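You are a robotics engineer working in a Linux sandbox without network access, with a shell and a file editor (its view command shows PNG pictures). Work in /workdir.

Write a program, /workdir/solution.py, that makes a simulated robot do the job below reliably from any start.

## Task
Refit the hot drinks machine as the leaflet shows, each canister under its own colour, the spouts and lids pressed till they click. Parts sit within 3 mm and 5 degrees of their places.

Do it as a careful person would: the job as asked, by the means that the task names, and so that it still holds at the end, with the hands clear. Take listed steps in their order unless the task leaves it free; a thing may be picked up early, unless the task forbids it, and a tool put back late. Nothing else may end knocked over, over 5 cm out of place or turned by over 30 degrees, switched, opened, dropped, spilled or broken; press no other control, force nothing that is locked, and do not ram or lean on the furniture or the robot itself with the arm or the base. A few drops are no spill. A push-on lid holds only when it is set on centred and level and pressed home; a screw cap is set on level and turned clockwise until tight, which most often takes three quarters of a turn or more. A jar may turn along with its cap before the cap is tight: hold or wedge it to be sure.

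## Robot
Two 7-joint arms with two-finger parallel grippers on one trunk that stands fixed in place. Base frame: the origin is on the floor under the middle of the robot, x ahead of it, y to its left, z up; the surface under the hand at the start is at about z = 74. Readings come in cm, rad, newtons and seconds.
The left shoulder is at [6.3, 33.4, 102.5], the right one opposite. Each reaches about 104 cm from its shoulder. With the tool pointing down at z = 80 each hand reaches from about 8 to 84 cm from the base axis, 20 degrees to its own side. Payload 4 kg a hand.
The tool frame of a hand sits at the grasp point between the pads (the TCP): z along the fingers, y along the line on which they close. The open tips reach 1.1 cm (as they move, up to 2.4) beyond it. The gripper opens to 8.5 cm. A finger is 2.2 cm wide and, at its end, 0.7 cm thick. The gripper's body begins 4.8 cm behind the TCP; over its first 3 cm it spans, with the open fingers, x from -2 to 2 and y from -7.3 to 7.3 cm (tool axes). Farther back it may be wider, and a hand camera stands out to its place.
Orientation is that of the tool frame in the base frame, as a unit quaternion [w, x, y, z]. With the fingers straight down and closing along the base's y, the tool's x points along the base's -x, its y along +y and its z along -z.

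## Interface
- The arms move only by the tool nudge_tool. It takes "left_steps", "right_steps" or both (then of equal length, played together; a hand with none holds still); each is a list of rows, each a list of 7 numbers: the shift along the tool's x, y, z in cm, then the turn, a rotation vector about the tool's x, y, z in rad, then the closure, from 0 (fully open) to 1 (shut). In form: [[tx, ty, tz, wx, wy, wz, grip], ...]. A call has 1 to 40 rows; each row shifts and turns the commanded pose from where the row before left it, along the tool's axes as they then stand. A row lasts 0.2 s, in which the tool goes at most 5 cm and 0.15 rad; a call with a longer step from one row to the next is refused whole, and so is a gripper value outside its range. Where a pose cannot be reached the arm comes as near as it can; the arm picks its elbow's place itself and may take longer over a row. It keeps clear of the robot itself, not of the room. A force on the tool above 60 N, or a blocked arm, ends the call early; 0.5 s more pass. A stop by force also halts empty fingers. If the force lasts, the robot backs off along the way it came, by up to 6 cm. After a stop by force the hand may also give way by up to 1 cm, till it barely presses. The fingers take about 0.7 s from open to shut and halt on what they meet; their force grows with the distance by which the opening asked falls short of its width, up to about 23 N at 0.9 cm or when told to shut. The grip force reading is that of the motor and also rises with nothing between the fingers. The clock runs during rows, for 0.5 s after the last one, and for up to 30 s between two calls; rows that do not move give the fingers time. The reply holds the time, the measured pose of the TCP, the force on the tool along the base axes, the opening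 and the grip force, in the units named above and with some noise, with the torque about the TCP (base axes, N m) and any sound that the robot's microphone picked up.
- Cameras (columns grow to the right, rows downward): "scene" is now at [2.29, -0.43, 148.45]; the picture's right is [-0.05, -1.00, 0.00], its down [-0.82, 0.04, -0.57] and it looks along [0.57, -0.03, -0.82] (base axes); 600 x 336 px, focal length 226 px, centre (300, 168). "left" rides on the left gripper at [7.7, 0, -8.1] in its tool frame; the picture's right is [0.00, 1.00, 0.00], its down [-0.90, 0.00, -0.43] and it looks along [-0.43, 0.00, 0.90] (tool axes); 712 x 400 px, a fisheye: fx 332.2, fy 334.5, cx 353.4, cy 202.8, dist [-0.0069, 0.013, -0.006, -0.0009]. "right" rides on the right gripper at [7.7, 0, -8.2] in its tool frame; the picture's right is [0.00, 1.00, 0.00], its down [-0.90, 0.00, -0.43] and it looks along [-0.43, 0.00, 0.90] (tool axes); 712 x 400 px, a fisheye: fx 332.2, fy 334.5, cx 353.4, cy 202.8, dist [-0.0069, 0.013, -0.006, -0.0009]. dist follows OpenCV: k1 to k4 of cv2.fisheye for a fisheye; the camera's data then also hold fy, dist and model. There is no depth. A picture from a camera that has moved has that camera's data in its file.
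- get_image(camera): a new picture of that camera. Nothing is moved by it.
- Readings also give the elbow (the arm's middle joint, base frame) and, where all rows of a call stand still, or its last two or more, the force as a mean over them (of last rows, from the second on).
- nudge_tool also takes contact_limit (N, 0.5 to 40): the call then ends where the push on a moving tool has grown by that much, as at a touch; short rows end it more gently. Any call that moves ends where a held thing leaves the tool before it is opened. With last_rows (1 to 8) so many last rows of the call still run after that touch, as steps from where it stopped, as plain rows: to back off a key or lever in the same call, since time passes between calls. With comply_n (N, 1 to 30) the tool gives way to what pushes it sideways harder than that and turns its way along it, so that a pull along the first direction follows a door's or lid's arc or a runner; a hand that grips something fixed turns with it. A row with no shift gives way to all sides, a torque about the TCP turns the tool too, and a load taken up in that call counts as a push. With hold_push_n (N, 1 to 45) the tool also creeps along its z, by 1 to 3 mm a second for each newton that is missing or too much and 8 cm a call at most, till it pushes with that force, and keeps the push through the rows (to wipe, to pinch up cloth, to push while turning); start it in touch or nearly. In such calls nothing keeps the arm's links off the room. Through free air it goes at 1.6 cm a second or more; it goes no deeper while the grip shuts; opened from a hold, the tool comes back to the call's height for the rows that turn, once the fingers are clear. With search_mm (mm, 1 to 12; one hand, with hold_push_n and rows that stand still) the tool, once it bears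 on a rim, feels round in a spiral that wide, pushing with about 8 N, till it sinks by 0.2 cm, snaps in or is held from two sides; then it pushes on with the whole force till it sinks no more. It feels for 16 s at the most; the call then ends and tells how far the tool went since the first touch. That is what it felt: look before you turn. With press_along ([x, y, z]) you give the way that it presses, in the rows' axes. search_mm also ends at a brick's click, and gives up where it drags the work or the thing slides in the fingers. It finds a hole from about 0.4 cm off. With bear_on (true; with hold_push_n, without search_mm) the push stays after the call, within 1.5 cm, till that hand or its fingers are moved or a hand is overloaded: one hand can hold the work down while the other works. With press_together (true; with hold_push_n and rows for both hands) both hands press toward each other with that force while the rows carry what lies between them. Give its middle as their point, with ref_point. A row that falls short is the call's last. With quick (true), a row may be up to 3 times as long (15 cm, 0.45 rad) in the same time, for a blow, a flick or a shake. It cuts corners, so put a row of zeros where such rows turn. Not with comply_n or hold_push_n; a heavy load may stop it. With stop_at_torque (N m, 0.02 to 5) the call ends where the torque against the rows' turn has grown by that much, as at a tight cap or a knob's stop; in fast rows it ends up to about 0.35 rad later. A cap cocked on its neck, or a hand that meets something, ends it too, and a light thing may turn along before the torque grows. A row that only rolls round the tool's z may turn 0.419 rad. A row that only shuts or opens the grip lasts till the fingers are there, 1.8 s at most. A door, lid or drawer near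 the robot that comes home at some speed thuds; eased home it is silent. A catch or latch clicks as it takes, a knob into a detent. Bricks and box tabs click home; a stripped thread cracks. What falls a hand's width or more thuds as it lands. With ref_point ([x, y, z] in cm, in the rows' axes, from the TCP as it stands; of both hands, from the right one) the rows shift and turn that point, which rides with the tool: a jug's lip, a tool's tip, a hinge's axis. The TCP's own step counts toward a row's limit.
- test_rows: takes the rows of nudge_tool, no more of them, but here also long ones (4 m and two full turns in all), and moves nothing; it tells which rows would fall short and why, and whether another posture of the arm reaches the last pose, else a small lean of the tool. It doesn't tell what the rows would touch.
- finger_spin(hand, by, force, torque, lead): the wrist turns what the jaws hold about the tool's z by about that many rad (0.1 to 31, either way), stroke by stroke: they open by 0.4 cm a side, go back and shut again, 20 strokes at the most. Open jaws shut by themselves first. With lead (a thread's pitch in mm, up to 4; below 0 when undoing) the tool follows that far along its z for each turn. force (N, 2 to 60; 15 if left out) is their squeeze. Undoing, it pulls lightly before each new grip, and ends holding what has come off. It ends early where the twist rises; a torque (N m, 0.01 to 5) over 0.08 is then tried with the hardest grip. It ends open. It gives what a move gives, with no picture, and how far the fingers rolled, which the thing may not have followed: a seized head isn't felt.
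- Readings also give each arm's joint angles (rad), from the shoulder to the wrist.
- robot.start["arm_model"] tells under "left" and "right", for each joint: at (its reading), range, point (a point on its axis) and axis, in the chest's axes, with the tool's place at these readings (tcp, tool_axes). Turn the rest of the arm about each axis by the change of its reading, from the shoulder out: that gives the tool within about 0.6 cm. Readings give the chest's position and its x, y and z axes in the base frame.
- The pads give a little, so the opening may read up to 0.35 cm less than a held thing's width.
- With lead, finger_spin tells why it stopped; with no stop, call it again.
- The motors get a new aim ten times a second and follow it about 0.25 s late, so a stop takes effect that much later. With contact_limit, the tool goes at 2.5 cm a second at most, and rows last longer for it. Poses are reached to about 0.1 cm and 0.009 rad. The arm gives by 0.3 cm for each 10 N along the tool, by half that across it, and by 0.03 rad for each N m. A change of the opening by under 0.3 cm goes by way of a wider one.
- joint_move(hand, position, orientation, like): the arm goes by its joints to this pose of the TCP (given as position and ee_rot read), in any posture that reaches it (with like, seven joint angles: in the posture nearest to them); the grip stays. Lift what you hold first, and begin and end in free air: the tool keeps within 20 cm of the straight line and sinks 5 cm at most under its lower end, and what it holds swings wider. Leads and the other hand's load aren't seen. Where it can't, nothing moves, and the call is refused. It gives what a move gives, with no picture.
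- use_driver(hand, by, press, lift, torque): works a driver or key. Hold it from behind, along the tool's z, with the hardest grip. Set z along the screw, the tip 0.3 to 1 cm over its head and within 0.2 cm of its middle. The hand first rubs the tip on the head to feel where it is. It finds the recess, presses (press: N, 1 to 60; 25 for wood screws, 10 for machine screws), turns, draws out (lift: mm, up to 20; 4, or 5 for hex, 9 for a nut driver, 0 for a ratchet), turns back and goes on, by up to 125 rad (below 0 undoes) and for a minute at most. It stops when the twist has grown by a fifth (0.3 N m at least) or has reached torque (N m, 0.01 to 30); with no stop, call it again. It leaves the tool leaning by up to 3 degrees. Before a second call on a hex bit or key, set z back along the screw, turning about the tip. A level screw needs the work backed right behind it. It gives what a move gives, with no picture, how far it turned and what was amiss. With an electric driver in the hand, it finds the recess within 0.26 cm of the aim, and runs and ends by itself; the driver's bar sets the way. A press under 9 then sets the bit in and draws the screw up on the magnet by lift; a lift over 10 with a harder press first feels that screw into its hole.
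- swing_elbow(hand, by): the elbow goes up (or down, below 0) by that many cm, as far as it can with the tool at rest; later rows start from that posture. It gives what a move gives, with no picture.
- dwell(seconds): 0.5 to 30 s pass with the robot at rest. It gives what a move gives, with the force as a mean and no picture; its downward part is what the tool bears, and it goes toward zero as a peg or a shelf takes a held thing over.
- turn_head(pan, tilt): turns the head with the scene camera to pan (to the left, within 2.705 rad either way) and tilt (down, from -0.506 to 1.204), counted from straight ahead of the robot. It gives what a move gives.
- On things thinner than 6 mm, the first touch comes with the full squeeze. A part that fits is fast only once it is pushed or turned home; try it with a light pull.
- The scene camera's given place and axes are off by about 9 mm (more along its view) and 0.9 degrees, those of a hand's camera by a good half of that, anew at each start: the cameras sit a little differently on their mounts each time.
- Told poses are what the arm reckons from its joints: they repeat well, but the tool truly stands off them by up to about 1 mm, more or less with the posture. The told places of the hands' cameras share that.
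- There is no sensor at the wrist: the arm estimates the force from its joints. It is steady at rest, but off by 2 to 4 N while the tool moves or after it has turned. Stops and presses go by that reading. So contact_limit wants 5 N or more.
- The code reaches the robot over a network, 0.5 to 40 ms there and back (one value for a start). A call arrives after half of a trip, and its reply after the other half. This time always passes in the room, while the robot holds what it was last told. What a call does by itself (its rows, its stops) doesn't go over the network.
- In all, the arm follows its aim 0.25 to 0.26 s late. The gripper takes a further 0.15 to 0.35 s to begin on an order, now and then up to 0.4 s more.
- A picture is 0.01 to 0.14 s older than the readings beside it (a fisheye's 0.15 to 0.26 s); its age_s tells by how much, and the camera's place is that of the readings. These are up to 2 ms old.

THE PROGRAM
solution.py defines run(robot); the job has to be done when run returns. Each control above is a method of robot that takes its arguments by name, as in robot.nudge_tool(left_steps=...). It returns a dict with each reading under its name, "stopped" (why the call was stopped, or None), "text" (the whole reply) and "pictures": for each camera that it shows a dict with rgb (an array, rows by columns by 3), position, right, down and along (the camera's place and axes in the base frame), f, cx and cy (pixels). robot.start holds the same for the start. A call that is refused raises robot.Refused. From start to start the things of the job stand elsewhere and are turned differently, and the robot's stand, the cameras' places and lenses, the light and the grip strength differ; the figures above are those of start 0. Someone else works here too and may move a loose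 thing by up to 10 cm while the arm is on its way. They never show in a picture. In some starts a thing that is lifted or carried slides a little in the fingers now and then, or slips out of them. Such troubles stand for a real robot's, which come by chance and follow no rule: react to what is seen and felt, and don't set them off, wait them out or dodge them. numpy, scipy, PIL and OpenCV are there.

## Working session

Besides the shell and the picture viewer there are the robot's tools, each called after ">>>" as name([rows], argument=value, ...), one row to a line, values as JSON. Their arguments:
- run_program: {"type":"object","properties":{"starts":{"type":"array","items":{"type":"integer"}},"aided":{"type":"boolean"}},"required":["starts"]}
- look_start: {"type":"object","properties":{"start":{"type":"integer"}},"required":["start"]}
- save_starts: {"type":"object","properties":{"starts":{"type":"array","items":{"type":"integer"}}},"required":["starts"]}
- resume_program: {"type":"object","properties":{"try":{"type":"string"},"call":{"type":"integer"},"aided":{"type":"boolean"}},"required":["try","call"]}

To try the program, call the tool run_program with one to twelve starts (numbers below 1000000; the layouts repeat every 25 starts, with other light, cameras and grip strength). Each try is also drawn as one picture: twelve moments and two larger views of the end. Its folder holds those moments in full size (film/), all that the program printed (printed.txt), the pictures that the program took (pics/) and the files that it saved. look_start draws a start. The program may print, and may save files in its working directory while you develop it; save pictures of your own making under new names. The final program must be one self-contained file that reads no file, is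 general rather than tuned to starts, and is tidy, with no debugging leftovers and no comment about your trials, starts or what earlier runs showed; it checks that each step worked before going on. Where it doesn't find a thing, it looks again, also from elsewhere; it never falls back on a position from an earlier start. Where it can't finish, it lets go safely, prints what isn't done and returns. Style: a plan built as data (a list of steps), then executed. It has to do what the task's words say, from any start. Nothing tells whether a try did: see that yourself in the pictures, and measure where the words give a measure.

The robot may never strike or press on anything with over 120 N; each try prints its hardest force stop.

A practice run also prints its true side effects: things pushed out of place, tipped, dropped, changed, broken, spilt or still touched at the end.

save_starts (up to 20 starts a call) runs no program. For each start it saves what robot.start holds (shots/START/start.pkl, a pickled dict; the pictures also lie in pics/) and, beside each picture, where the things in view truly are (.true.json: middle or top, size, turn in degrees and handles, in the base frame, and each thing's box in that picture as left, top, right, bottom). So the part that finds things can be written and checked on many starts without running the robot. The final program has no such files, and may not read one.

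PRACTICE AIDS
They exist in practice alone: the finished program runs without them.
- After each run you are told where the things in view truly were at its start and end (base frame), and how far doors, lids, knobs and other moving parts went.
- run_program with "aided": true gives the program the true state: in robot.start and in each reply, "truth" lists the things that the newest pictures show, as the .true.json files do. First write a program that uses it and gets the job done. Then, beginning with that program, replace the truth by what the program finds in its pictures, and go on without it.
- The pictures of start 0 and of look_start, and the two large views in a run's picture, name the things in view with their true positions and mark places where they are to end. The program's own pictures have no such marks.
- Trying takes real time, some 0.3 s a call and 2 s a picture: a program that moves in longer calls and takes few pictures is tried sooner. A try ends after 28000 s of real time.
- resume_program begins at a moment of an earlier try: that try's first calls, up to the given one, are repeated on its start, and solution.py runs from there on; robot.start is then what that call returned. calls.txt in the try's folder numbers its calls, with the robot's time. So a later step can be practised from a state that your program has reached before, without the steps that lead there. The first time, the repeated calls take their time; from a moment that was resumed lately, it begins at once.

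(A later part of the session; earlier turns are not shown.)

```bash
cd /workdir && cat src/c_vision.py
```

```text
# ---------------------------------------------------------------- pictures

# Weights of the relative steps in red, green and blue that mark the way into each paint.
PAINTS = {"black": (-0.2, -0.35, -0.15), "shade": (-0.9, -1.0, -0.3), "case": (0.6, 1.0, 0.4),
          "blue": (-0.8, 0.0, 0.8), "yellow": (0.4, 0.4, -0.8), "red": (1.0, -0.7, -0.3),
          "green": (-1.0, 1.5, -0.5), "teal": (-1.0, 0.5, 0.5), "steel": (0.6, 1.0, 0.4)}
EITHER_WAY = ("case", "steel")


class View:
    """A picture of a hand's fisheye camera, with the pose and opening of that hand."""

    def __init__(self, picture, hand, tool, opening):
        self.hand, self.tool, self.opening = hand, tool, opening
        self.rgb = cv2.GaussianBlur(np.asarray(picture["rgb"], np.uint8), (0, 0), 0.6)
        axes = np.array([picture["right"], picture["down"], picture["along"]], float).T
        self.told = shift(*picture["position"])
        self.told[:3, :3] = Rotation.from_matrix(axes).as_matrix()
        self.pose = self.told
        self.focal = np.array([picture["f"], picture["fy"]], float)
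        self.centre = np.array([picture["cx"], picture["cy"]], float) - 0.5
        self.distortion = np.r_[np.array(picture["dist"], float)[::-1], 1.0]

    def pixels(self, local):
        """Where points given in the camera's axes show."""
        radius = np.hypot(local[..., 0], local[..., 1]) + 1e-9
        angle = np.minimum(np.arctan2(radius, local[..., 2]), 1.5)
        scale = angle * np.polyval(self.distortion, angle ** 2) / radius
        return self.centre + self.focal * local[..., :2] * scale[..., None]

    def project(self, points):
        return self.pixels(apply(inverse(self.pose), points))

    def rays(self):
        """The directions in which every fourth pixel of every fourth row looks."""
        rows, columns = np.mgrid[:self.rgb.shape[0]:4, :self.rgb.shape[1]:4]
        flat = (np.dstack([columns, rows]) - self.centre) / self.focal
        angle = np.linalg.norm(flat, axis=-1, keepdims=True)
        return np.dstack([unit(flat) * np.sin(angle), np.cos(angle)]) @ self.pose[:3, :3].T

    def shows(self, pixels, border=6):
        size = np.array(self.rgb.shape[1::-1])
        return (((pixels > border) & (pixels < size - 1 - border)).all(-1)
                & (np.linalg.norm((pixels - self.centre) / self.focal, axis=-1) < 0.98))

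    def colours(self, pixels):
        flat = pixels.reshape(len(pixels), -1, 2).astype(np.float32)
        values = cv2.remap(self.rgb, flat, None, cv2.INTER_LINEAR, borderMode=cv2.BORDER_REPLICATE)
        return values.reshape(pixels.shape[:-1] + (3,)).astype(np.float32)

    def fingers(self):
        return gripper(round(self.opening, 1)), self.tool


class Outline:
    """The points of a shape's edges that a view should show, in the shape's own frame."""

    def __init__(self, solids, pose, view, others=()):
        self.view = view
        eye = apply(inverse(pose), view.pose[:3, 3])
        found = []
        for number, solid in enumerate(solids):
            if solid.paint not in PAINTS:
                continue
            rays = unit(solid.points - eye)
            facing = np.einsum("nfk,nk->nf", solid.faces, rays) < 0
            keep = facing.sum(1) == 1
            if solid.paint == "case":
                keep = facing.any(1) & (solid.points[:, 2] > 0.05)
                for other in solids:
                    keep &= (other is solid) | (other.gap(solid.points) > 0.05)
            outward = unit(np.cross(solid.tangents, rays))
            outward *= np.where((outward * solid.faces.sum(1)).sum(1) < 0, -1, 1)[:, None]
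            found.append((solid.points[keep], solid.tangents[keep], outward[keep],
                          np.full(keep.sum(), solid.paint, "U8"), np.c_[np.full(keep.sum(), number), np.flatnonzero(keep)]))
        points, tangents, outward, paints, ids = map(np.concatenate, zip(*found))
        reach = np.linalg.norm(points - eye, axis=1)
        aside = outward * (1.6 * reach / view.focal[0])[:, None]
        rays = unit(np.r_[points - aside, points + aside] - eye) @ pose[:3, :3].T
        depth, met = first_hit([(solids, pose), view.fingers(), *others], view.pose[:3, 3], rays)
        (inner_depth, outer_depth), (inner, outer) = depth.reshape(2, -1), met.reshape(2, -1)
        keep = (inner == paints) & (outer_depth > reach - 0.6) & view.shows(view.project(apply(pose, points)))
        keep &= np.where(paints == "case", inner_depth > reach - 0.6, outer != paints)
        self.points, self.tangents, self.outward, self.ids = points[keep], tangents[keep], outward[keep], ids[keep]
        self.weights = np.array([PAINTS[paint] for paint in paints[keep]], np.float32).reshape(-1, 3)
        self.either_way = np.isin(paints[keep], EITHER_WAY)

    def steps(self, to_camera, reach):
        """Pixels, their outward normals, and the strength of an edge at each offset along those."""
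        pixels, ahead, beside = (self.view.pixels(apply(to_camera, self.points + 0.05 * step))
                                 for step in (0, self.tangents, self.outward))
        along = unit(ahead - pixels)
        normals = along[:, ::-1] * (1, -1)
        normals *= np.where((normals * (beside - pixels)).sum(1) < 0, -1, 1)[:, None]
        offsets = np.arange(-reach - 1, reach + 2)[:, None, None]
        spots = (pixels[:, None, None] + offsets * normals[:, None, None]
                 + np.array([-2, -0.7, 0.7, 2])[:, None] * along[:, None, None])
        profile = self.view.colours(spots).mean(2)
        level = (profile.max(1) + profile.min(1)) / 2 + 12
        strength = np.einsum("nlc,nc->nl", profile[:, :-2] - profile[:, 2:], self.weights / level)
        return pixels, normals, np.where(self.either_way[:, None], abs(strength), strength)

    def match(self, to_camera, width):
        """Pixels, normals, the offset to the most likely edge, and its strength."""
        reach = int(2.2 * width) + 2
        pixels, normals, strength = self.steps(to_camera, reach)
        before, middle, after = strength[:, :-2], strength[:, 1:-1], strength[:, 2:]
        offsets = np.arange(1 - reach, reach) + np.clip(
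            (after - before) / (2 * (2 * middle - before - after) + 1e-6), -0.5, 0.5)
        peaks = np.where((middle >= before) & (middle > after) & (middle > 0.05), middle, 0)
        best = np.arange(len(pixels)), (np.minimum(peaks, 0.5) * np.exp(-0.5 * (offsets / width) ** 2)).argmax(1)
        return pixels, normals, offsets[best], peaks[best]


def fit(outlines, to_camera, spreads, widths, values):
    """The parameters with which to_camera(view, parameters) lays the outlines on the pictures' edges."""
    spreads = np.asarray(spreads, float)
    nudges = np.diag(spreads * 1e-3)
    outlines = [outline for outline in outlines if len(outline.points)]
    for width in widths if outlines else ():
        slopes, offsets, weights = [], [], []
        for outline in outlines:
            view = outline.view
            pixels, normals, offset, strength = outline.match(to_camera(view, values), width)
            moved = np.array([view.pixels(apply(to_camera(view, values + nudge), outline.points)) for nudge in nudges])
            slopes.append(((moved - pixels) * normals).sum(2).T / nudges.diagonal())
            offsets.append(offset)
            weights.append(np.minimum(strength / 0.25, 1))
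        slopes, offsets, weights = map(np.concatenate, (slopes, offsets, weights))
        step = np.zeros(len(spreads))
        for scale in np.array([1.0, 0.6, 0.4, 0.3]) * width + 0.2:
            trust = weights / (1 + ((offsets - slopes @ step) / scale) ** 2) ** 1.5 / max(1.0, width / 2) ** 2 / 4
            information = (slopes.T * trust) @ slopes + np.diag(spreads ** -2.0)
            step = np.linalg.solve(information, (slopes.T * trust) @ offsets - values / spreads ** 2)
        values = values + step
    return values


def support(outlines, pose):
    """The share of the outlines' points that lie on an edge of their kind, and the number of points."""
    hits = [np.zeros(0)]
    for outline in outlines:
        if len(outline.points):
            _, _, offset, strength = outline.match(inverse(outline.view.pose) @ pose, 1.5)
            hits.append(np.minimum(strength / 0.1, 1) * np.exp(-0.5 * (offset / 1.3) ** 4))
    hits = np.concatenate(hits)
    return hits.sum() / (len(hits) + 5), len(hits)


def refine(solids, pose, views, spreads, widths, others=()):
    """The pose of a shape fitted to the views; spreads bound its shift and turn along the base's axes."""
    spreads = np.asarray(spreads, float)
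    free, start = np.flatnonzero(spreads), pose

    def placed(values):
        change = np.zeros(6)
        change[free] = values
        return shift(*start[:3, 3]) @ twist(change) @ shift(*-start[:3, 3]) @ start

    values = np.zeros(len(free))
    for stage in widths:
        outlines = [Outline(solids, pose, view, others) for view in views]
        values = fit(outlines, lambda view, values: inverse(view.pose) @ placed(values), spreads[free], stage, values)
        pose = placed(values)
    return (pose, *support(outlines, pose))


# ---------------------------------------------------------------- coarse search

CELL = 0.4


def ramp(values, low, high):
    return np.clip((values - low) / (high - low), 0, 1)


def cues(view, table):
    """For each paint, how much each pixel looks like it, judged against the table top's colour."""
    rgb = view.rgb.astype(np.float32) + 6
    sample = rgb[::4, ::4][table]
    sample = sample[sample.sum(1) >= np.median(sample.sum(1))]
    red, green, blue = np.log(rgb / np.median(sample, 0)).transpose(2, 0, 1)
    light = (red + green + blue) / 3
    plain = ramp(abs(red - blue) + abs(2 * green - red - blue), 0.75, 0.45)
    return {"black": ramp(light, -0.4, -0.8) * plain,
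            "steel": ramp(blue - red, 0.02, 0.1) * ramp(light, -0.8, -0.6) * plain,
            "blue": ramp(blue - red, 0.4, 0.7) * ramp(blue - green, 0.15, 0.3),
            "yellow": ramp(green - blue, 0.3, 0.55),
            "red": ramp(red - green, 0.35, 0.6) * ramp(green - blue, 0.2, 0.05),
            "green": ramp(green - red, 0.15, 0.35) * ramp(green - blue, -0.05, 0.05),
            "teal": ramp(green - red, 0.2, 0.4) * ramp(abs(green - blue), 0.3, 0.2),
            "powder": ramp(red - blue, 0.12, 0.28) * ramp(red - green, 0.06, 0.14) * ramp(green - blue, 0.45, 0.3)}


def stencil(solids, pose, paints):
    """What a shape shows from above: for each paint and height, weights inside (+) and around (-) it."""
    corners = apply(pose, np.concatenate([solid.corners for solid in solids if solid.paint in paints]))
    half = int((np.hypot(*corners[:, :2].T).max() + 1.6) / CELL)
    grid = (np.mgrid[-half:half + 1, -half:half + 1].reshape(2, -1).T) * CELL
    depth, met = first_hit([(solids, pose)], np.array([0, 0, 5000.0]), unit(np.c_[grid, np.full(len(grid), -5000)]))
    height, met = (5000 - depth).reshape(2 * half + 1, -1), met.reshape(2 * half + 1, -1)
    layers = []
    for paint in paints:
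        inside = met == paint
        if inside.any():
            away, nearest = ndimage.distance_transform_edt(~inside, CELL, return_indices=True)
            around = (away > 0.45) & (away < 1.4)
            level = np.round(height[tuple(nearest)] - 0.2)
            weights = (inside / inside.sum() - around / around.sum()) / len(paints)
            layers += [(paint, z, np.float32(weights * (level == z))) for z in np.unique(level[inside])]
    return layers


class Chart:
    """A stretch of the table, with the paints that the views show at any height over it."""

    def __init__(self, views, xs, ys, table, bodies=()):
        self.views, self.table, self.layers = views, table, {}
        self.grid = np.stack(np.meshgrid(np.arange(*xs, CELL), np.arange(*ys, CELL), indexing="ij"), -1)
        self.cues, self.depths = [], []
        for view in views:
            rays = view.rays()
            depth = first_hit([view.fingers(), *bodies], view.pose[:3, 3], rays.reshape(-1, 3))[0]
            depth = ndimage.minimum_filter(depth.reshape(rays.shape[:2]), 3)
            self.depths.append(depth)
            self.cues.append(cues(view, np.isinf(depth) & (rays[..., 2] < -0.6) & (rays @ view.pose[:3, 2] > 0.6)))

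    def layer(self, paint, height):
        if height not in self.layers:
            points = np.dstack([self.grid, np.full(self.grid.shape[:2], self.table + height)])
            self.layers[height] = {}
            sums, total = {}, 1e-3
            for view, maps, depth in zip(self.views, self.cues, self.depths):
                pixels, way = np.float32(view.project(points)), points - view.pose[:3, 3]
                reach = np.linalg.norm(way, axis=-1)
                free = cv2.remap(np.float32(np.minimum(depth, 999)), pixels / 4, None, cv2.INTER_NEAREST) > reach - 1
                weight = view.shows(pixels) * free * (way[..., 2] / reach) ** 6 * (40 / reach)
                total = total + weight
                for name, cue in maps.items():
                    sums[name] = sums.get(name, 0) + weight * cv2.remap(cue, pixels, None, cv2.INTER_LINEAR)
            self.layers[height] = {name: np.float32(value / total) for name, value in sums.items()}
        return self.layers[height][paint]

    def search(self, layers, yaws, count):
        """The places and turns at which the stencil fits best, as (score, pose on the table)."""
        scores = []
        for yaw in yaws:
            score = 0
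            for paint, height, weights in layers:
                middle = (len(weights) - 1) / 2
                turned = cv2.warpAffine(weights, cv2.getRotationMatrix2D((middle, middle), yaw, 1), weights.shape)
                score = score + cv2.filter2D(self.layer(paint, height), -1, turned, borderType=cv2.BORDER_CONSTANT)
            scores.append(score)
        best, which = np.max(scores, 0), np.argmax(scores, 0)
        peaks = np.argwhere((best == ndimage.maximum_filter(best, 11)) & (best > 0.1))
        peaks = sorted(map(tuple, peaks), key=lambda peak: -best[peak])[:count]
        return [(best[peak], shift(*self.grid[peak], self.table) @ turn("z", yaws[which[peak]])) for peak in peaks]
```

```bash
cd /workdir && cat src/d_arm.py src/e_world.py
```

```text
# ---------------------------------------------------------------- the arms' joints

class Arm:
    """Kinematics of one arm, for many postures at once."""

    def __init__(self, start, hand):
        model = start["arm_model"][hand]
        chest = shift(*start["chest position"])
        chest[:3, :3] = np.array(start["chest axes"]).T
        self.zero = np.array(model["at"])
        self.low, self.high = np.array(model["range"]).T
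        self.points = apply(chest, model["point"])
        self.axes = unit(np.array(model["axis"])) @ chest[:3, :3].T
        self.tool = shift(*model["tcp"])
        self.tool[:3, :3] = Rotation.from_matrix(np.array(model["tool_axes"]).T).as_matrix()
        self.tool = chest @ self.tool
        self.side = 1 if hand == "left" else -1

    def forward(self, joints):
        """Tool poses, and a point on each joint's axis with that axis."""
        joints = np.atleast_2d(joints)
        pose = np.tile(np.eye(4), (len(joints), 1, 1))
        points, axes = [], []
        for point, axis, angle in zip(self.points, self.axes, (joints - self.zero).T):
            points.append(pose[:, :3, :3] @ point + pose[:, :3, 3])
            axes.append(pose[:, :3, :3] @ axis)
            cross = np.cross(np.eye(3), axis)
            step = np.tile(np.eye(4), (len(joints), 1, 1))
            step[:, :3, :3] += np.sin(angle)[:, None, None] * cross + (1 - np.cos(angle))[:, None, None] * (cross @ cross)
            step[:, :3, 3] = point - step[:, :3, :3] @ point
            pose = pose @ step
        return pose @ self.tool, np.stack(points, 1), np.stack(axes, 1)

    def solve(self, poses, seeds, rounds, margin, ease=np.ones(7)):
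        """The postures next to the seeds that give the poses, and which of them do."""
        poses = np.reshape(poses, (-1, 4, 4))
        low, high = self.low + margin, self.high - margin
        joints = np.clip(np.broadcast_to(seeds, (len(poses), 7)), low, high)
        for _ in range(rounds):
            tools, points, axes = self.forward(joints)
            error = np.c_[(poses[:, :3, 3] - tools[:, :3, 3]) / 30,
                          Rotation.from_matrix(poses[:, :3, :3] @ tools[:, :3, :3].transpose(0, 2, 1)).as_rotvec()]
            size = np.linalg.norm(error, axis=1)
            if size.max() < 1e-3:
                break
            slopes = np.concatenate([np.cross(axes, tools[:, None, :3, 3] - points) / 30, axes], 2) * ease[:, None]
            for _ in range(2):
                step = ease * (slopes @ np.linalg.solve(slopes.transpose(0, 2, 1) @ slopes + 2e-3 * np.eye(6),
                                                        error[..., None]))[..., 0]
                slopes = slopes * ~(((joints >= high) & (step > 0)) | ((joints <= low) & (step < 0)))[..., None]
            joints = np.clip(joints + step / np.maximum(1, abs(step).max(1, keepdims=True) / 0.4), low, high)
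        return joints, size < 3e-3

    def track(self, poses, joints):
        """The postures that the arm passes through along the poses; None if it can't follow them."""
        postures = []
        for pose in poses:
            (joints,), (reached,) = self.solve(pose, joints, 8, 0.02)
            if not reached or joints[3] < 0.25:
                return None
            postures.append(joints)
        return np.array(postures)

    def wrist(self, poses):
        """The way from the shoulder to the wrist."""
        return poses[..., :3, 3] - 31 * poses[..., :3, 2] - self.points[1]

    def within_reach(self, poses):
        return abs(np.linalg.norm(self.wrist(poses), axis=-1) - 48.7) < 24.2

    def bearing(self, poses):
        wrists = self.wrist(poses)
        return np.degrees(np.arctan2(wrists[..., 1], wrists[..., 0]))

    def roll(self, poses, joints=None):
        """How far the tool is wound from the middle of its range; given a posture, on that one's side."""
        roll = wrap(heading_of(poses) - self.bearing(poses) + 180)
        if joints is not None:
            now = -self.side * np.degrees(joints[6] + joints[4] * np.cos(joints[5]))
            roll = now + wrap(roll - now)
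        return roll

    def guess(self, poses, joints=None):
        """Postures with the elbow up for the poses, and which of them reach."""
        poses = np.reshape(poses, (-1, 4, 4))
        seeds = np.tile([0, 0.4, 0, 1.5, 0, 1.2, 0], (len(poses), 1))
        seeds[:, [0, 6]] = -self.side * np.radians(np.c_[self.bearing(poses), self.roll(poses, joints)])
        postures, reached = self.solve(poses, seeds, 30, 0.07, np.array([1, 1, 0.35, 1, 1, 1, 1]))
        return postures, reached & (postures[:, 3] > 0.3)

    def links(self, joints):
        """Balls along the arm from its foot to the wrist, for each posture."""
        points = self.forward(joints)[1]
        ends = [points[:, 1] - (0, 0, 28), points[:, 1], points[:, 3], points[:, 5]]
        spots = np.stack([a + (b - a) * share for a, b in zip(ends, ends[1:]) for share in np.arange(1, 8) / 7], 1)
        return np.dstack([spots, np.full(spots.shape[:2], 6.0)])


class Trouble(Exception):
    """Something didn't go as planned."""


class Hand:
    """One arm with its gripper and camera: its last readings, and the calls that move it."""

    def __init__(self, robot, name):
        self.robot, self.name, self.arm = robot, name, Arm(robot.start, name)
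        self.closure, self.mount, self.clicked = 0.0, np.zeros(6), False
        self.read(robot.start)

    def read(self, reply):
        self.pose = shift(*reply[self.name + "_position"])
        self.pose[:3, :3] = Rotation.from_quat(np.roll(reply[self.name + "_ee_rot"], -1)).as_matrix()
        self.joints = np.array(reply[self.name + "_joint angles"])
        self.opening = reply[self.name + "_grip_width"]
        self.force = np.array(reply[self.name + "_force"])
        self.clicked |= any(word in str(reply.get("heard")) for word in ("snap", "click"))
        return reply.get("stopped")

    def rows(self, poses):
        return [[*untwist(inverse(a) @ b).tolist(), self.closure] for a, b in zip([self.pose, *poses], poses)]

    def follow(self, poses, rest=2, **guards):
        """Goes through the poses and comes to rest; returns why it stopped early, if it did."""
        rows = self.rows(list(poses)) + [[0.0] * 6 + [self.closure]] * rest
        for first in range(0, len(rows), 40):
            stopped = self.read(self.robot.nudge_tool(**{self.name + "_steps": rows[first:first + 40]}, **guards))
            if stopped:
                return stopped
        return None

    def can_follow(self, poses):
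        sparse = list(poses)[::-1][::1 + len(poses) // 40][::-1]
        return "fall short" not in self.robot.test_rows(**{self.name + "_steps": self.rows(sparse)})["text"]

    def set_jaws(self, opening):
        closure = float(np.clip(1 - opening / WIDEST, 0, 1))
        if closure != self.closure:
            self.closure = closure
            self.follow([], 1)

    def take_posture(self, joints):
        pose = self.arm.forward(joints)[0][0]
        self.read(self.robot.joint_move(hand=self.name, position=pose[:3, 3].tolist(), like=list(joints),
                                        orientation=np.roll(Rotation.from_matrix(pose[:3, :3]).as_quat(), 1).tolist()))

    def view(self, reply=None):
        picture = (reply or self.robot.get_image(camera=self.name))["pictures"][self.name]
        view = View(picture, self.name, self.pose, self.opening)
        view.pose = view.told @ twist(self.mount)
        return view


def sweep(start, goal, corners=(), spin=None, stride=4.0):
    """Poses from start to goal by way of the corners, turning about the vertical by spin degrees."""
    spin = wrap(heading_of(goal) - heading_of(start)) if spin is None else spin
    rest = untwist(inverse(turn("z", spin) @ start) @ goal)[3:]
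    points = np.array([start[:3, 3], *corners, goal[:3, 3]])
    lengths = np.linalg.norm(np.diff(points, axis=0), axis=1)
    shares = np.linalg.norm(np.diff(points[:, :2], axis=0), axis=1)
    shares[len(shares) // 2] += 1e-3
    shares /= shares.sum()
    angle = np.radians(abs(spin)) + np.linalg.norm(rest)
    counts = np.ceil(np.maximum(lengths / stride, shares * angle / min(0.13, stride / 20))).astype(int)
    marks = np.concatenate([leg + np.arange(1, count + 1) / count for leg, count in enumerate(np.maximum(counts, 1))])
    done = np.interp(marks, range(len(points)), np.r_[0, shares.cumsum()])[:, None]
    poses = np.tile(np.eye(4), (len(marks), 1, 1))
    poses[:, :3, :3] = (Rotation.from_rotvec(done * (0, 0, np.radians(spin))).as_matrix() @ start[:3, :3]
                        @ Rotation.from_rotvec(done * rest).as_matrix())
    poses[:, :3, 3] = np.array([np.interp(marks, range(len(points)), column) for column in points.T]).T
    return poses
# ---------------------------------------------------------------- what stands where

class World:
    """The machine and the parts as last seen."""

    def __init__(self, hands):
        self.hands, self.machine, self.parts, self.sightings = hands, None, [], []

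    @property
    def table(self):
        return self.machine[2, 3]

    def bodies(self, *without):
        """The machine and the parts that are neither held nor lost, as (solids, pose)."""
        return [(MACHINE, self.machine)] + [(part.kind.solids, part.pose) for part in self.parts
                                            if part not in without]

    def find_machine(self, view):
        chart = Chart([view], (25, 90), (-80, 80), TABLE)
        for _, guess in chart.search(stencil(MACHINE, np.eye(4), ("black",)), np.arange(-42, 43, 6), 4):
            pose, share, count = refine(MACHINE, guess, [view], (1, 1, 1, 0.015, 0.015, 0.05),
                                        ((10, 7, 5), (4, 3, 2, 1.5)))
            if share > 0.65 and count > 80:
                self.machine = shift(*pose[:3, 3]) @ turn("z", yaw_of(pose))
                return True
        return False

    def calibrate(self, view):
        """Adds a sighting of the machine, and finds its pose and the cameras' mounts from all so far."""
        pose, share, count = refine(MACHINE, self.machine, [view], (1, 1, 1, 0.012, 0.012, 0.02),
                                    ((14, 10, 7), (5, 4, 3), (2, 1.5, 1.5)))
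        note("calibrate", view.hand, round(share, 2), count, np.round(untwist(inverse(self.machine) @ pose), 3))  # dev
        if share < 0.65 or count < 60:
            return
        centre = shift(2, 0, 12)
        self.sightings.append((view, inverse(view.pose) @ pose @ centre))

        def unpack(values):
            return shift(*values[:3]) @ turn("z", values[3]), dict(zip(HANDS, values[4:].reshape(2, 6)))

        def misfit(values):
            machine, mounts = unpack(values)
            errors = [untwist(inverse(machine @ centre) @ seen.told @ twist(mounts[seen.hand]) @ local)
                      / np.repeat([0.06, 0.003], 3) / max(1, np.linalg.norm(local[:3, 3]) / 30)
                      for seen, local in self.sightings]
            return np.r_[np.concatenate(errors), values[4:] / np.tile([0.5, 0.5, 0.9, 0.01, 0.01, 0.01], 2),
                         (values[2] - TABLE) / 0.3]

        first = np.r_[self.machine[:3, 3], yaw_of(self.machine), np.concatenate([hand.mount for hand in self.hands])]
        self.machine, mounts = unpack(optimize.least_squares(misfit, first, loss="soft_l1", f_scale=2, x_scale="jac").x)
        for hand in self.hands:
            hand.mount = mounts[hand.name]

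    def correct(self, views):
        """Gives earlier views the mounts as now known."""
        for view in views:
            view.pose = view.told @ twist(self.hands[HANDS.index(view.hand)].mount)
```

```bash
cd /workdir && cat src/f_planner.py src/g_job.py src/h_plan.py dev/rec.py dev/eng.py dev/sub.py build.py
```

```text
# ---------------------------------------------------------------- ways through the room

class Planner:
    """Finds grasps, viewpoints and free ways for the hands."""

    def __init__(self, world):
        self.world = world

    def obstacles(self, *without):
        unseen = [] if self.world.parts else [(UNSEEN, self.world.machine)]
        return [(ROOM, self.world.machine), *self.world.bodies(*without), *unseen]

    def arm_is_clear(self, hand, postures, poses, obstacles):
        """Whether the links stay off the room, and the arm off the other arm and its own foot."""
        other, = (each for each in self.world.hands if each is not hand)
        links = hand.arm.links(postures)
        bulk = np.array([(0, 0, -2, 5), (0, 0, -8, 7.5), (6, 0, -12, 5), (2, 0, -17, 7), (0, 0, -24, 5.5)], float)
        ours = np.concatenate([links[:, 7:], carried(bulk, poses)], 1)
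        theirs = np.r_[other.arm.links(other.joints)[0], carried(bulk, other.pose)[0]]
        for moving, still in ((ours, theirs), (ours[:, 13:], links[0, :7])):
            gaps = np.linalg.norm(moving[:, :, None, :3] - still[:, :3], axis=-1) - moving[..., 3:] - still[:, 3]
            if gaps.min() < 1:
                return False
        return clearance(links[:, 7:], obstacles).min() > 0.5

    def detours(self, start, goal):
        """Corners of ways between two places that rise, cross (in front of the machine if need be) and sink."""
        machine, table = self.world.machine, self.world.table
        a, b = start[:3, 3], goal[:3, 3]
        top = max(a[2], b[2])
        ways = [(0 if min(a[2], b[2]) > table + 16 or np.linalg.norm(a - b) < 9 else 45, [])]
        for level in {max(top, table + height) for height in (18, 25, 33, 41, 49, 56)}:
            ends = apply(inverse(machine), [a, b])
            middles = [[ends.mean(0)]] + [[(min(x, ends[k, 0]), ends[k, 1], 0) for k in which]
                                          for x in (-3, -15) for which in ((0,), (1,), (0, 1))]
            for middle, rise, sink in itertools.product(middles, (1, 0.3, 0), (1, 0.3, 0)):
                corners = [(*a[:2], a[2] + rise * (level - a[2])),
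                           *[(*point[:2], level) for point in apply(machine, middle)],
                           (*b[:2], b[2] + sink * (level - b[2]))]
                low = [(1 - share) * max(0, table + 18 - end[2]) for share, end in ((rise, a), (sink, b))]
                ways.append((1.5 * sum(low), corners))
        found = {}
        for penalty, corners in ways:
            points = np.array([a, *corners, b])
            legs = np.linalg.norm(np.diff(points, axis=0), axis=1)
            corners = points[1:-1][(legs[:-1] > 0.5) & (np.linalg.norm(points[1:-1] - b, axis=1) > 0.5)]
            found.setdefault(corners.round().tobytes(), (penalty + legs.sum(), corners))
        return [corners for _, corners in sorted(found.values(), key=lambda way: way[0])]

    def routes(self, hand, start, joints, goal, balls, obstacles):
        """Free ways from start to goal, each with the posture in which it ends."""
        roll = hand.arm.roll(start, joints) - wrap(hand.arm.bearing(goal) - hand.arm.bearing(start))
        spins = wrap(heading_of(goal) - heading_of(start)) + np.array([-360, 0, 360])
        spins = sorted(spins[abs(roll + spins) < 215], key=lambda spin: abs(spin) + 15 * max(0, abs(roll + spin) - 175))
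        ends = clearance(carried(balls, [start, goal]), obstacles)
        ways = self.detours(start, goal)
        for wanted in (2.5, 1.0):
            failures = dict.fromkeys(spins, 0)
            for corners, spin in itertools.product(ways, spins):
                if failures[spin] > 5:
                    continue
                poses = sweep(start, goal, corners, spin)
                if not hand.arm.within_reach(poses).all():
                    continue
                away = np.linalg.norm(poses[:, None, :3, 3] - [start[:3, 3], goal[:3, 3]], axis=-1)
                needed = np.minimum(wanted, (ends + 0.2 * np.maximum(0, away - 5)).min(1)) - 0.15
                if all((clearance(carried(balls, poses[part]), obstacles, wanted) >= needed[part]).all()
                       for part in (np.s_[2::4], np.s_[::4], np.s_[1::2])):
                    postures = hand.arm.track(poses, joints)
                    if postures is not None and self.arm_is_clear(hand, postures, poses, obstacles):
                        yield poses, postures[-1]
                    failures[spin] += 1

    def better_posture(self, hand, balls, obstacles):
        """The posture with the elbow up, if the arm has wandered far from it and has room to go back."""
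        (best,), (reached,) = hand.arm.guess(hand.pose, hand.joints)
        if reached and abs(hand.joints[2]) > abs(best[2]) + 0.5:
            postures = np.linspace(hand.joints, best, 12)
            poses = hand.arm.forward(postures)[0]
            gaps = clearance(carried(balls, poses), obstacles)
            if gaps.min() > 2 and self.arm_is_clear(hand, postures, poses, obstacles):
                return best
        return None

    def reachable(self, hand, poses, obstacles):
        """Which of the poses the arm can take, clear of everything."""
        poses = np.array(poses)
        postures, good = hand.arm.guess(poses)
        for k in np.flatnonzero(good):
            good[k] = self.arm_is_clear(hand, postures[k:k + 1], poses[k:k + 1], obstacles[:2])
        return good

    def viewpoints(self, hand, eye, target, heading):
        """Poses that show the target, those closest to the wished-for eye and heading first."""
        inward = unit(np.r_[hand.arm.points[1, :2] - eye[:2], 0])
        wishes = []
        for pull, rise, swing, lean in itertools.product((0, 8, 16, 26, 38), (0, 10), (0, -25, 25), (-20, 0, 20, 40)):
            pose = shift(*eye + pull * inward + (0, 0, rise)) @ pointing(heading + swing, lean) @ shift(*-CAMERA)
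            x, y, z = apply(inverse(pose), target) - CAMERA
            off_centre = np.hypot((np.degrees(np.arctan2(-x, z)) - 20) / 14, np.degrees(np.arctan2(y, z)) / 24)
            if off_centre < 2:
                wishes.append((pull / 10 + rise / 8 + abs(swing) / 25 + abs(lean) / 60 + off_centre ** 2, pose))
        poses = np.array([pose for _, pose in sorted(wishes, key=lambda wish: wish[0])]).reshape(-1, 4, 4)
        obstacles = self.obstacles()
        for batch in np.array_split(poses, len(poses) // 12 + 1) if len(poses) else ():
            free = clearance(carried(hand_balls(WIDEST), batch), obstacles) > 2.5
            yield from batch[free & self.reachable(hand, batch, obstacles)]
# ---------------------------------------------------------------- doing the job

# Where each hand looks first: eye and target in the machine's frame, and heading; mirrored for the right hand.
SURVEY = [((-16, 24, 40), (-2, 22, 0), 0), ((-19, 3, 29), (0, 0, 11), 0), ((-14, -15, 24), (0, 0, 14), 55),
          ((2, 5, 48), (5, 17, 0), 90), ((22, 25, 44), (10, 22, 0), 180)]


class Job:
    """Carries out the plan's steps, checking each."""

    def __init__(self, robot):
        self.robot = robot
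        self.hands = [Hand(robot, name) for name in HANDS]
        self.world = World(self.hands)
        self.planner = Planner(self.world)

    def travel(self, hand, goal):
        """Takes the hand to the goal along a free way; False if there is none."""
        balls = hand_balls(round(hand.opening, 1))
        posture = self.planner.better_posture(hand, balls, self.planner.obstacles())
        if posture is not None:
            note("posture", hand.joints, posture)  # dev
            hand.take_posture(posture)
        routes = self.planner.routes(hand, hand.pose, hand.joints, goal, balls, self.planner.obstacles())
        for poses, _ in itertools.islice(routes, 4):
            if hand.can_follow(poses):
                stopped = hand.follow(poses, 3)
                note("travel", hand.name, len(poses), np.round(apart(hand.pose, goal), 2), np.round(hand.joints - _, 2), stopped)  # dev
                if stopped:
                    raise Trouble(stopped)
                return True
            note("cannot follow")  # dev
        return False

    def park(self, hand):
        spot = shift(28, 66 * hand.arm.side, 110)
        if np.linalg.norm(hand.pose[:3, 3] - spot[:3, 3]) > 5:
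            roll = np.clip(hand.arm.roll(hand.pose, hand.joints), -150, 150)
            for share in (1, 0.6, 0):
                if self.travel(hand, spot @ pointing(hand.arm.bearing(spot) + share * roll - 180)):
                    return
            raise Trouble(f"no free way for the {hand.name} hand")

    def look(self, hand, eye, target, heading):
        for pose in itertools.islice(self.planner.viewpoints(hand, eye, target, heading), 3):
            if self.travel(hand, pose):
                return hand.view()
        return None

    def survey(self):
        world = self.world
        views = [hand.view(self.robot.start) for hand in self.hands]
        if not any(world.find_machine(view) for view in views):
            raise Trouble("the machine is nowhere to be seen")
        for view in views:
            world.calibrate(view)
        for hand, other in zip(self.hands, self.hands[::-1]):
            self.park(other)
            mirror = np.array([1, hand.arm.side, 1])
            for eye, target, heading in SURVEY:
                view = self.look(hand, *apply(world.machine, mirror * [eye, target]),
                                 yaw_of(world.machine) + heading * hand.arm.side)
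                if view:
                    views.append(view)
                    world.calibrate(view)
        world.correct(views)
        note("machine", world.machine[:3, 3], yaw_of(world.machine), [hand.mount for hand in self.hands])  # dev
        return views
def run(robot):
    job = Job(robot)
    job.survey()


# ---- development recorder
import pickle as _pickle, time as _time, traceback as _traceback
_run = run
def note(*a):
    with open('notes.txt', 'a') as f: print('%4.0f #%d' % (RECORDER.now, len(RECORDER.log)), *a, file=f)
class _Recorder:
    def __init__(s, robot): s._r = robot; s.start = robot.start; s.Refused = robot.Refused; s.log = []; s.spent = {}
    def __getattr__(s, name):
        def call(**k):
            t = _time.time()
            try: r = getattr(s._r, name)(**k)
            except s._r.Refused as e: s.log.append((name, k, ('refused', str(e)))); raise
            s.spent[name] = s.spent.get(name, 0) + _time.time() - t
            s.log.append((name, k, r))
            if 'time_s' in r: s.now = r['time_s']
            return r
        return call
def run(robot):
    np.set_printoptions(suppress=True, linewidth=200, precision=3)
    global RECORDER
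    rec = RECORDER = _Recorder(robot); t = _time.time(); rec.now = 0
    try: _run(rec)
    except Exception: _traceback.print_exc(); print(_traceback.format_exc())
    print('real %.0f s, sim %.0f s, calls %d' % (_time.time() - t, rec.now, len(rec.log)), {k: round(v) for k, v in rec.spent.items()})
    def pack(r):
        if not isinstance(r, dict) or not r.get('pictures'): return r
        return {**r, 'pictures': {c: {**p, 'rgb': cv2.imencode('.png', np.asarray(p['rgb'], np.uint8))[1]} for c, p in r['pictures'].items()}}
    _pickle.dump((pack(robot.start), [(n, k, pack(r)) for n, k, r in rec.log]), open('log.pkl', 'wb'))
import glob,pickle,json,sys
for _f in sorted(glob.glob('/workdir/src/[a-z]_*.py')): exec(compile(open(_f).read(),_f,'exec'))
from base import quat_R
def note(*a): print(*a)
def show(im,f='/tmp/v.png'): cv2.imwrite(f,np.ascontiguousarray(im[:,:,::-1]))
def sheet(ims,k):
    ims=list(ims)
    while len(ims)%k: ims.append(ims[0]*0)
    return np.vstack([np.hstack(ims[i:i+k]) for i in range(0,len(ims),k)])
def oldviews(run,X=None):
    out=[]
    for n,h,r in pickle.load(open(f'/workdir/runs/{run}/shots.pkl','rb')):
        v=View(r['pictures'][h],h,np.eye(4),8.53); v.name=n
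        CT=np.eye(4); CT[:3,:3]=np.array([[0,-0.9028,-0.43],[1,0,0],[0,-0.43,0.9028]]); CT[:3,3]=(7.69,0.04,-8.15) if h=='right' else (7.69,-0.07,-8.1)
        v.tool=v.told@inverse(CT)
        if X: v.pose=v.told@twist(X[h])
        out.append(v)
    return out
def draw(view,items,k=2,crop=None,gamma=0.7,width=1.5):
    """items: (outline, pose)"""
    im=(255*(view.rgb/255.)**gamma).astype(np.uint8)
    im=cv2.resize(im,None,fx=k,fy=k,interpolation=cv2.INTER_CUBIC); allp=[]
    for o,pose in items:
        if not len(o.points): continue
        px,n,off,st=o.match(inverse(view.pose)@pose,width); allp.append(px)
        for p,f,s in zip(px,off,st):
            cv2.circle(im,tuple(int(v) for v in np.round(((p+.5)*k-.5)*4)),5,(0,255,0) if s>0 and abs(f)<1 else (255,0,0),-1,cv2.LINE_AA,2)
    if crop:
        P=np.concatenate(allp)*k if allp else np.array([[300.,200],[400,300]])*k
        c=(P.min(0)+P.max(0))/2; h=max((P.max(0)-P.min(0)).max()*0.62,30)
        M=np.array([[crop/2/h,0,crop/2-c[0]*crop/2/h],[0,crop/2/h,crop/2-c[1]*crop/2/h]])
        im=cv2.warpAffine(im,M,(crop,crop),flags=cv2.INTER_AREA)
    return im[::-1,::-1]
def pose_of(d,h):
    P=shift(*d[h+'_position']); P[:3,:3]=quat_R(d[h+'_ee_rot']); return P
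def startviews(s):
    d=pickle.load(open(f'/workdir/shots/{s}/start.pkl','rb'))
    return [View(d['pictures'][h],h,pose_of(d,h),d[h+'_grip_width']) for h in HANDS]
np.set_printoptions(suppress=True, linewidth=200, precision=3)
def unpack(r):
    if not isinstance(r, dict) or not r.get('pictures'): return r
    return {**r, 'pictures': {c: {**p, 'rgb': cv2.imdecode(p['rgb'],1)} for c, p in r['pictures'].items()}}
def loadlog(run):
    run=f'/workdir/runs/{run}'
    start,log=pickle.load(open(run+'/log.pkl','rb'))
    return unpack(start),[(n,k,unpack(r)) for n,k,r in log]
class Replay:
    class Refused(Exception): pass
    def __init__(s,run): s.start,s.log=loadlog(run); s.i=0
    def __getattr__(s,name):
        def call(**k):
            n,kk,r=s.log[s.i]; s.i+=1
            assert n==name,(s.i,n,name)
            if isinstance(r,tuple): raise s.Refused(r[1])
            return r
        return call
class Kin:
    """kinematic stand-in for the robot: no pictures but those of the start"""
    class Refused(Exception): pass
    def __init__(s,start):
        s.start=start; s.state={k:v for k,v in start.items() if k!='pictures'}; s.A={h:Arm(start,h) for h in HANDS}; s.rowcount=0; s.trace=[]
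        s.P={h:pose_of(start,h) for h in HANDS}
    def put(s,h,P,q):
        s.P[h]=P; s.state={**s.state,h+'_position':list(P[:3,3]),h+'_ee_rot':list(np.roll(Rotation.from_matrix(P[:3,:3]).as_quat(),1)),h+'_joint angles':list(q),'stopped':None}
    def nudge_tool(s,**k):
        for h in HANDS:
            if h+'_steps' not in k: continue
            P=s.P[h]; q=np.array(s.state[h+'_joint angles'])
            for r in k[h+'_steps']:
                assert np.linalg.norm(r[:3])<=5 and np.linalg.norm(r[3:6])<=.15,r
                P=P@twist(np.array(r[:6])); (q,),(ok,)=s.A[h].solve(P,q,10,0.0); s.rowcount+=1; s.trace.append((h,P,q))
                if not ok: print('KIN short',h,np.round(q,2))
            s.put(h,P,q); s.state[h+'_grip_width']=8.5*(1-r[6])
        return s.state
    def test_rows(s,**k): return {'text':'every row is in reach'}
    def joint_move(s,hand,position,orientation,like):
        s.put(hand,s.A[hand].forward(like)[0][0],like); return s.state
    def get_image(s,camera): return s.start
def logviews(run):
    start,log=loadlog(run); last=start
    V=[View(start['pictures'][h],h,pose_of(start,h),start[h+'_grip_width']) for h in HANDS]
    for v in V: v.truth=start.get('truth'); v.call=0
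    for i,(n,k,r) in enumerate(log):
        if isinstance(r,tuple): continue
        if n=='get_image':
            h=k['camera']; v=View(r['pictures'][h],h,pose_of(last,h),last[h+'_grip_width']); v.truth=r.get('truth'); v.call=i+1; v.joints=last[h+'_joint angles']; v.age=r['pictures'][h].get('age_s'); V.append(v)
        elif 'left_position' in r: last=r
    return start,V
class FakeHand:
    def __init__(s,n): s.name=n; s.mount=np.zeros(6)
def calibrated(run,n=12):
    start,V=logviews(run); W=World([FakeHand(h) for h in HANDS]); any(W.find_machine(v) for v in V[:2])
    import io,contextlib
    with contextlib.redirect_stdout(io.StringIO()):
        for v in V[:n]: W.correct([v]); W.calibrate(v)
    W.correct(V); return W,V
def sub(p,a,b):
    p=p if p.startswith('/') else __import__('glob').glob(f'/workdir/src/{p}_*.py')[0]
    s=open(p).read(); assert a in s,(p,a); open(p,'w').write(s.replace(a,b))
def between(p,a,b,new):
    p=p if p.startswith('/') else __import__('glob').glob(f'/workdir/src/{p}_*.py')[0]
    s=open(p).read(); i=s.index(a); j=s.index(b,i+1) if b else len(s); open(p,'w').write(s[:i]+new+s[j:])
import glob,sys,re
final=len(sys.argv)>1 and sys.argv[1]=='final'
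text='\n\n'.join(open(f).read().rstrip('\n')+'\n' for f in sorted(glob.glob('/workdir/src/[a-z]_*.py')))
if final: text=''.join(l for l in text.splitlines(True) if not l.rstrip().endswith('# dev'))
else: text+=open('/workdir/dev/rec.py').read()
open('/workdir/solution.py','w').write(text); compile(text,'solution.py','exec'); print(len(text.splitlines()),'lines')
```

```bash
cd /workdir && cat dev/fitp.py dev/dims.py; ls runs; ls runs/011_start2 runs/011_start2/pics | head -60; cat shots/2/pics/*scene*.true.json | head -c 3000
```

```text
from dims import *
X=pickle.load(open('cal0c.pkl','rb'))[0]
V=oldviews('006_start0'); V5=oldviews('005_start0')
def tray(l,w,h): return [box((-w,w),(-l,l),(0,h),'black')]
def grille(l,w,t,a,b,h): return [box((-w,w),(-l,l),(0,t),'steel'),box((-a,a),(-b,b),(t,h),'black',0.3)]
def trap(r,h,z0,r0): return [lathe([(r,z0),(r,h)],'blue'),lathe([(r0,0),(r0,z0)],'blue')]
def funnel(r,h,r1,z1,r0,z0,ri,r2): return [lathe([(r0,0),(r0,z0)],'steel'),lathe([(r2,z0),(r1,z1),(r,h-0.05)],'steel'),lathe([(ri,h-0.1),(ri,h)],'shade')]
def spout(r,h,z0,r0,z1,r1): return [lathe([(r,z0),(r,h)],'black'),lathe([(r1,0),(r0,z1),(r0,z0)],'black')]
def chute(r,h,z0,r0,l,w,z1,z2): return [lathe([(r0,0),(r,z0),(r,h)],'yellow'),box((0,l),(-w,w),(z1,z2),'yellow')]
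def lid(l,w,z0,z1,a,b,h): return [box((-l,l),(-w,w),(z0,z1),'black'),box((-l+.5,l-.5),(-w+.5,w-.5),(0,z0),'black'),box((-a,a),(-b,b),(z1,h),'black')]
def can(l,w,h,o,oz,r,H,tl,tw):
    a=np.arange(16)*np.pi/8
    return [box((-l,l),(-w,w),(0,h),'red'),Solid([(x,r*np.cos(t),oz+r*np.sin(t)) for x in (-l,-o) for t in a],'red',0.35),box((-tl,tl),(-tw,tw),(h,H),'steel')]
def holder(l,w,t,s,r,h): return [box((-w,w),(-l,l),(0,t),'teal')]+[lathe([(r,t),(r,h)],'teal',(0,q*s)) for q in (-1,1)]
sel=lambda *n:[v for v in V if v.name in n]
jobs=[('tray',tray,dict(l=8,w=4,h=2.6),sel('tray'),shift(37.2,-23.9,74)@turn('z',2)),
('grille',grille,dict(l=7.6,w=3.6,t=.3,a=1.4,b=.5,h=2),sel('grille')+V5[8:11],shift(36.8,-4.3,74)@turn('z',1)),
('trap',trap,dict(r=2.85,h=1.8,z0=.6,r0=2.3),sel('trap')[:1]+sel('trap')[2:]+V5[7:12],shift(47,-14.6,74)),
('funnel',funnel,dict(r=2.8,h=4.4,r1=2.7,z1=3,r0=1.9,z0=1.2,ri=2.55,r2=2.05),sel('funnel'),shift(56.7,-28.2,74)),
('spout',spout,dict(r=1.6,h=4.6,z0=2.7,r0=.75,z1=.8,r1=.5),sel('spout'),shift(47.1,-38.9,74)),
('chute',chute,dict(r=1.6,h=4.4,z0=1,r0=1.3,l=4.1,w=1.4,z1=2,z2=4.3),sel('chute')+V5[8:12],shift(39.2,8.8,74)@turn('z',231)@shift(-1.2)),
('lid',lid,dict(l=5.1,w=2.9,z0=.7,z1=1,a=2,b=.5,h=2.5),sel('lid'),shift(40.1,27.9,74)@turn('z',74)),
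('can',can,dict(l=5,w=2.8,h=2,o=7.7,oz=2.9,r=1,H=10.5,tl=5,tw=2.8),sel('can')[:3]+V5[8:9]+V5[11:14],shift(46.9,16.7,74)@turn('z',182)@shift(1.35)),
('holder',holder,dict(l=6.8,w=2.4,t=.4,s=4.5,r=1.35,h=3.4),V5[7:12]+sel('funnel'),shift(65,-22.5,74)),
]
ims=[]
for n,b,par,vs,pose in jobs:
    print(n,np.round(pose[:3,3],2))
    par,pose,_,_=fitdims(b,par,vs,pose,X,freepose=(.5,.5,0,0,0,.03),mountsig=1e-4,widths=(5,4,3,2,2,1.5,1.5),prior=.3)
    sol=b(**par)
    ims+=[draw(v,[(Outline(sol,pose,v),pose)],k=3,crop=300) for v in (vs[1],vs[2])]
show(sheet(ims,6),'/tmp/v2.png')
from eng import *
def fitdims(build,par,views,pose,X,fixed=(),others=(),widths=(4,3,2,2,1.5,1.2,1.2),viewsig=(0.04,0.0008),freepose=(0,0,0,0,0,0),mountsig=1,prior=0.4):
    """joint fit of dims, mounts, pose, small per-view errors"""
    names=[n for n in par if n not in fixed]; par=dict(par); par0=dict(par); X={h:np.array(X[h]) for h in X}; X0={h:X[h].copy() for h in X}
    E=np.zeros((len(views),6)); m=len(names); N=m+18+6*len(views)
    for width in widths:
        sol=build(**par); alt=[]
        for n in names:
            alt.append([s.corners for s in build(**{**par,n:par[n]+0.01})])
        A=[];b=[];w=[]
        for k,v in enumerate(views):
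            v.pose=v.told@twist(X[v.hand])@twist(E[k]); o=Outline(sol,pose,v,others)
            if not len(o.points): continue
            T=inverse(v.pose)@pose; px,nr,off,st=o.match(T,width); J=np.zeros((len(px),N))
            d=lambda T,P:((v.pixels(apply(T,P))-px)*nr).sum(1)
            for j in range(m):
                P=np.zeros_like(o.points)
                for si in np.unique(o.ids[:,0]):
                    sel=o.ids[:,0]==si; s=sol[si]; i=o.ids[sel,1]; c=alt[j][si]
                    P[sel]=c[s.ends[i,0]]*(1-s.shares[i])+c[s.ends[i,1]]*s.shares[i]
                J[:,j]=d(T,P)/0.01
            for j in range(6):
                e=np.zeros(6); e[j]=1e-4
                J[:,m+6*HANDS.index(v.hand)+j]=J[:,m+18+6*k+j]=d(twist(-e)@T,o.points)/1e-4
                J[:,m+12+j]=d(T@twist(e),o.points)/1e-4
            A.append(J);b.append(off);w.append(np.minimum(st/.25,1))
        A,b,w=map(np.concatenate,(A,b,w))
        sig=np.r_[[prior]*m,np.array([1,1,1,.03,.03,.03]*2)*mountsig,np.array(freepose)+1e-6,([viewsig[0]]*3+[viewsig[1]]*3)*len(views)]
        cur=np.r_[[par[n]-par0[n] for n in names],X['left']-X0['left'],X['right']-X0['right'],np.zeros(6),E.ravel()]; x=np.zeros(N)
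        for sc in np.array([1,.6,.4,.3,.3])*width+.1:
            t=w/(1+((b-A@x)/sc)**2)**1.5; H=(A.T*t)@A+np.diag(sig**-2.); x=np.linalg.solve(H,(A.T*t)@b-cur/sig**2)
        for j,n in enumerate(names): par[n]+=x[j]
        X['left']+=x[m:m+6]; X['right']+=x[m+6:m+12]; pose=pose@twist(x[m+12:m+18]); E+=x[m+18:].reshape(-1,6)
    sd=np.sqrt(np.linalg.inv(H).diagonal())
    print(', '.join(f'{n}={par[n]:.2f}'+(f'±{sd[j]:.2f}' if sd[j]>0.03 else '') for j,n in enumerate(names)))
    print('pose',np.round(pose[:3,3],3),np.round(np.degrees(untwist(pose)[3:]),2),'res',np.median(abs(b-A@x)[w>0]).round(3),'viewerr',E.std(0).round(4))
    for k,v in enumerate(views): v.pose=v.told@twist(X[v.hand])@twist(E[k])
    return par,pose,X,E
002_start1
004_start0
005_start0
006_start0
007_start0
008_start0
009_start0
010_start1
010_start18
010_start7
011_start17
011_start18
011_start2
011_start20
011_start22
011_start4
011_start5
011_start7
011_start8
011_start9
runs/011_start2:
calls.txt
film
film.png
log.pkl
notes.txt
pics
printed.txt
solution.py

runs/011_start2/pics:
000_left.json
000_left.png
000_right.json
000_right.png
000_scene.json
000_scene.png
007_left.json
007_left.png
014_left.json
014_left.png
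018_left.json
018_left.png
021_left.json
021_left.png
025_left.json
025_left.png
032_right.json
032_right.png
037_right.json
037_right.png
041_right.json
041_right.png
044_right.json
044_right.png
048_right.json
048_right.png
{"time_s": 0.0, "things": [{"name": "mixing funnel", "centre": [45.8, 0.8, 76.2], "size": [5.7, 5.5, 4.4], "yaw": 16.0, "tilt": 0, "foot_top_z": [74.0, 78.4], "box": [289, 184, 306, 200]}, {"name": "steam trap", "centre": [36.7, -3.8, 74.9], "size": [5.8, 5.6, 1.8], "yaw": -94.0, "tilt": 0, "foot_top_z": [74.0, 75.8], "box": [292, 213, 309, 231]}, {"name": "tea canister", "centre": [61.4, 30.8, 79.2], "size": [5.6, 12.7, 10.5], "yaw": 80.0, "tilt": 0, "foot_top_z": [74.0, 84.5], "box": [216, 102, 243, 142]}, {"name": "powder chute", "centre": [27.9, 25.2, 76.2], "size": [3.4, 5.7, 4.4], "yaw": -163.0, "tilt": 0, "foot_top_z": [74.0, 78.4], "box": [200, 207, 219, 219]}, {"name": "mixing funnel", "centre": [57.9, -22.3, 76.2], "size": [5.7, 5.5, 4.4], "yaw": -69.0, "tilt": 0, "foot_top_z": [74.0, 78.4], "box": [366, 175, 383, 192]}, {"name": "steam trap", "centre": [38.7, -16.5, 74.9], "size": [5.8, 5.6, 1.8], "yaw": -77.0, "tilt": 0, "foot_top_z": [74.0, 75.8], "box": [339, 221, 347, 238]}, {"name": "coffee canister", "centre": [63.7, 41.5, 79.2], "size": [5.6, 12.7, 10.5], "yaw": -98.0, "tilt": 0, "foot_top_z": [74.0, 84.5], "box": [200, 82, 228, 126]}, {"name": "powder chute", "centre": [43.5, 47.5, 76.2], "size": [3.4, 5.7, 4.4], "yaw": 91.0, "tilt": 0, "foot_top_z": [74.0, 78.4], "box": [163, 142, 178, 160]}, {"name": "drip tray", "centre": [27.7, -8.5, 75.3], "size": [16.0, 8.0, 2.6], "yaw": -87.0, "tilt": 0, "foot_top_z": [74.0, 76.6], "box": [277, 232, 330, 272]}, {"name": "drip grille", "centre": [28.5, 10.6, 75.0], "size": [15.2, 7.2, 2.0],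 "yaw": -97.0, "tilt": 0, "foot_top_z": [74.0, 76.0], "box": [226, 210, 276, 249]}, {"name": "whipper spout", "centre": [60.5, -2.4, 76.3], "size": [3.2, 3.2, 4.6], "yaw": -98.0, "tilt": 0, "foot_top_z": [74.0, 78.6]}, {"name": "canister lid", "centre": [38.5, 34.3, 75.2], "size": [5.8, 10.2, 2.5], "yaw": -96.0, "tilt": 0, "foot_top_z": [74.0, 76.5], "box": [185, 162, 214, 194]}, {"name": "whipper spout", "centre": [60.9, -9.4, 76.3], "size": [3.2, 3.2, 4.6], "yaw": -176.0, "tilt": 0, "foot_top_z": [74.0, 78.6], "box": [337, 157, 346, 168]}, {"name": "canister lid", "centre": [28.8, 45.1, 75.2], "size": [5.8, 10.2, 2.5], "yaw": 20.0, "tilt": 0, "foot_top_z": [74.0, 76.5], "box": [156, 184, 174, 200]}, {"name": "spout holder", "centre": [55.0, -7.5, 75.7], "size": [13.6, 4.8, 3.4], "yaw": -90.0, "tilt": 0, "foot_top_z": [74.0, 77.4], "box": [340, 176, 350, 192]}]}
```

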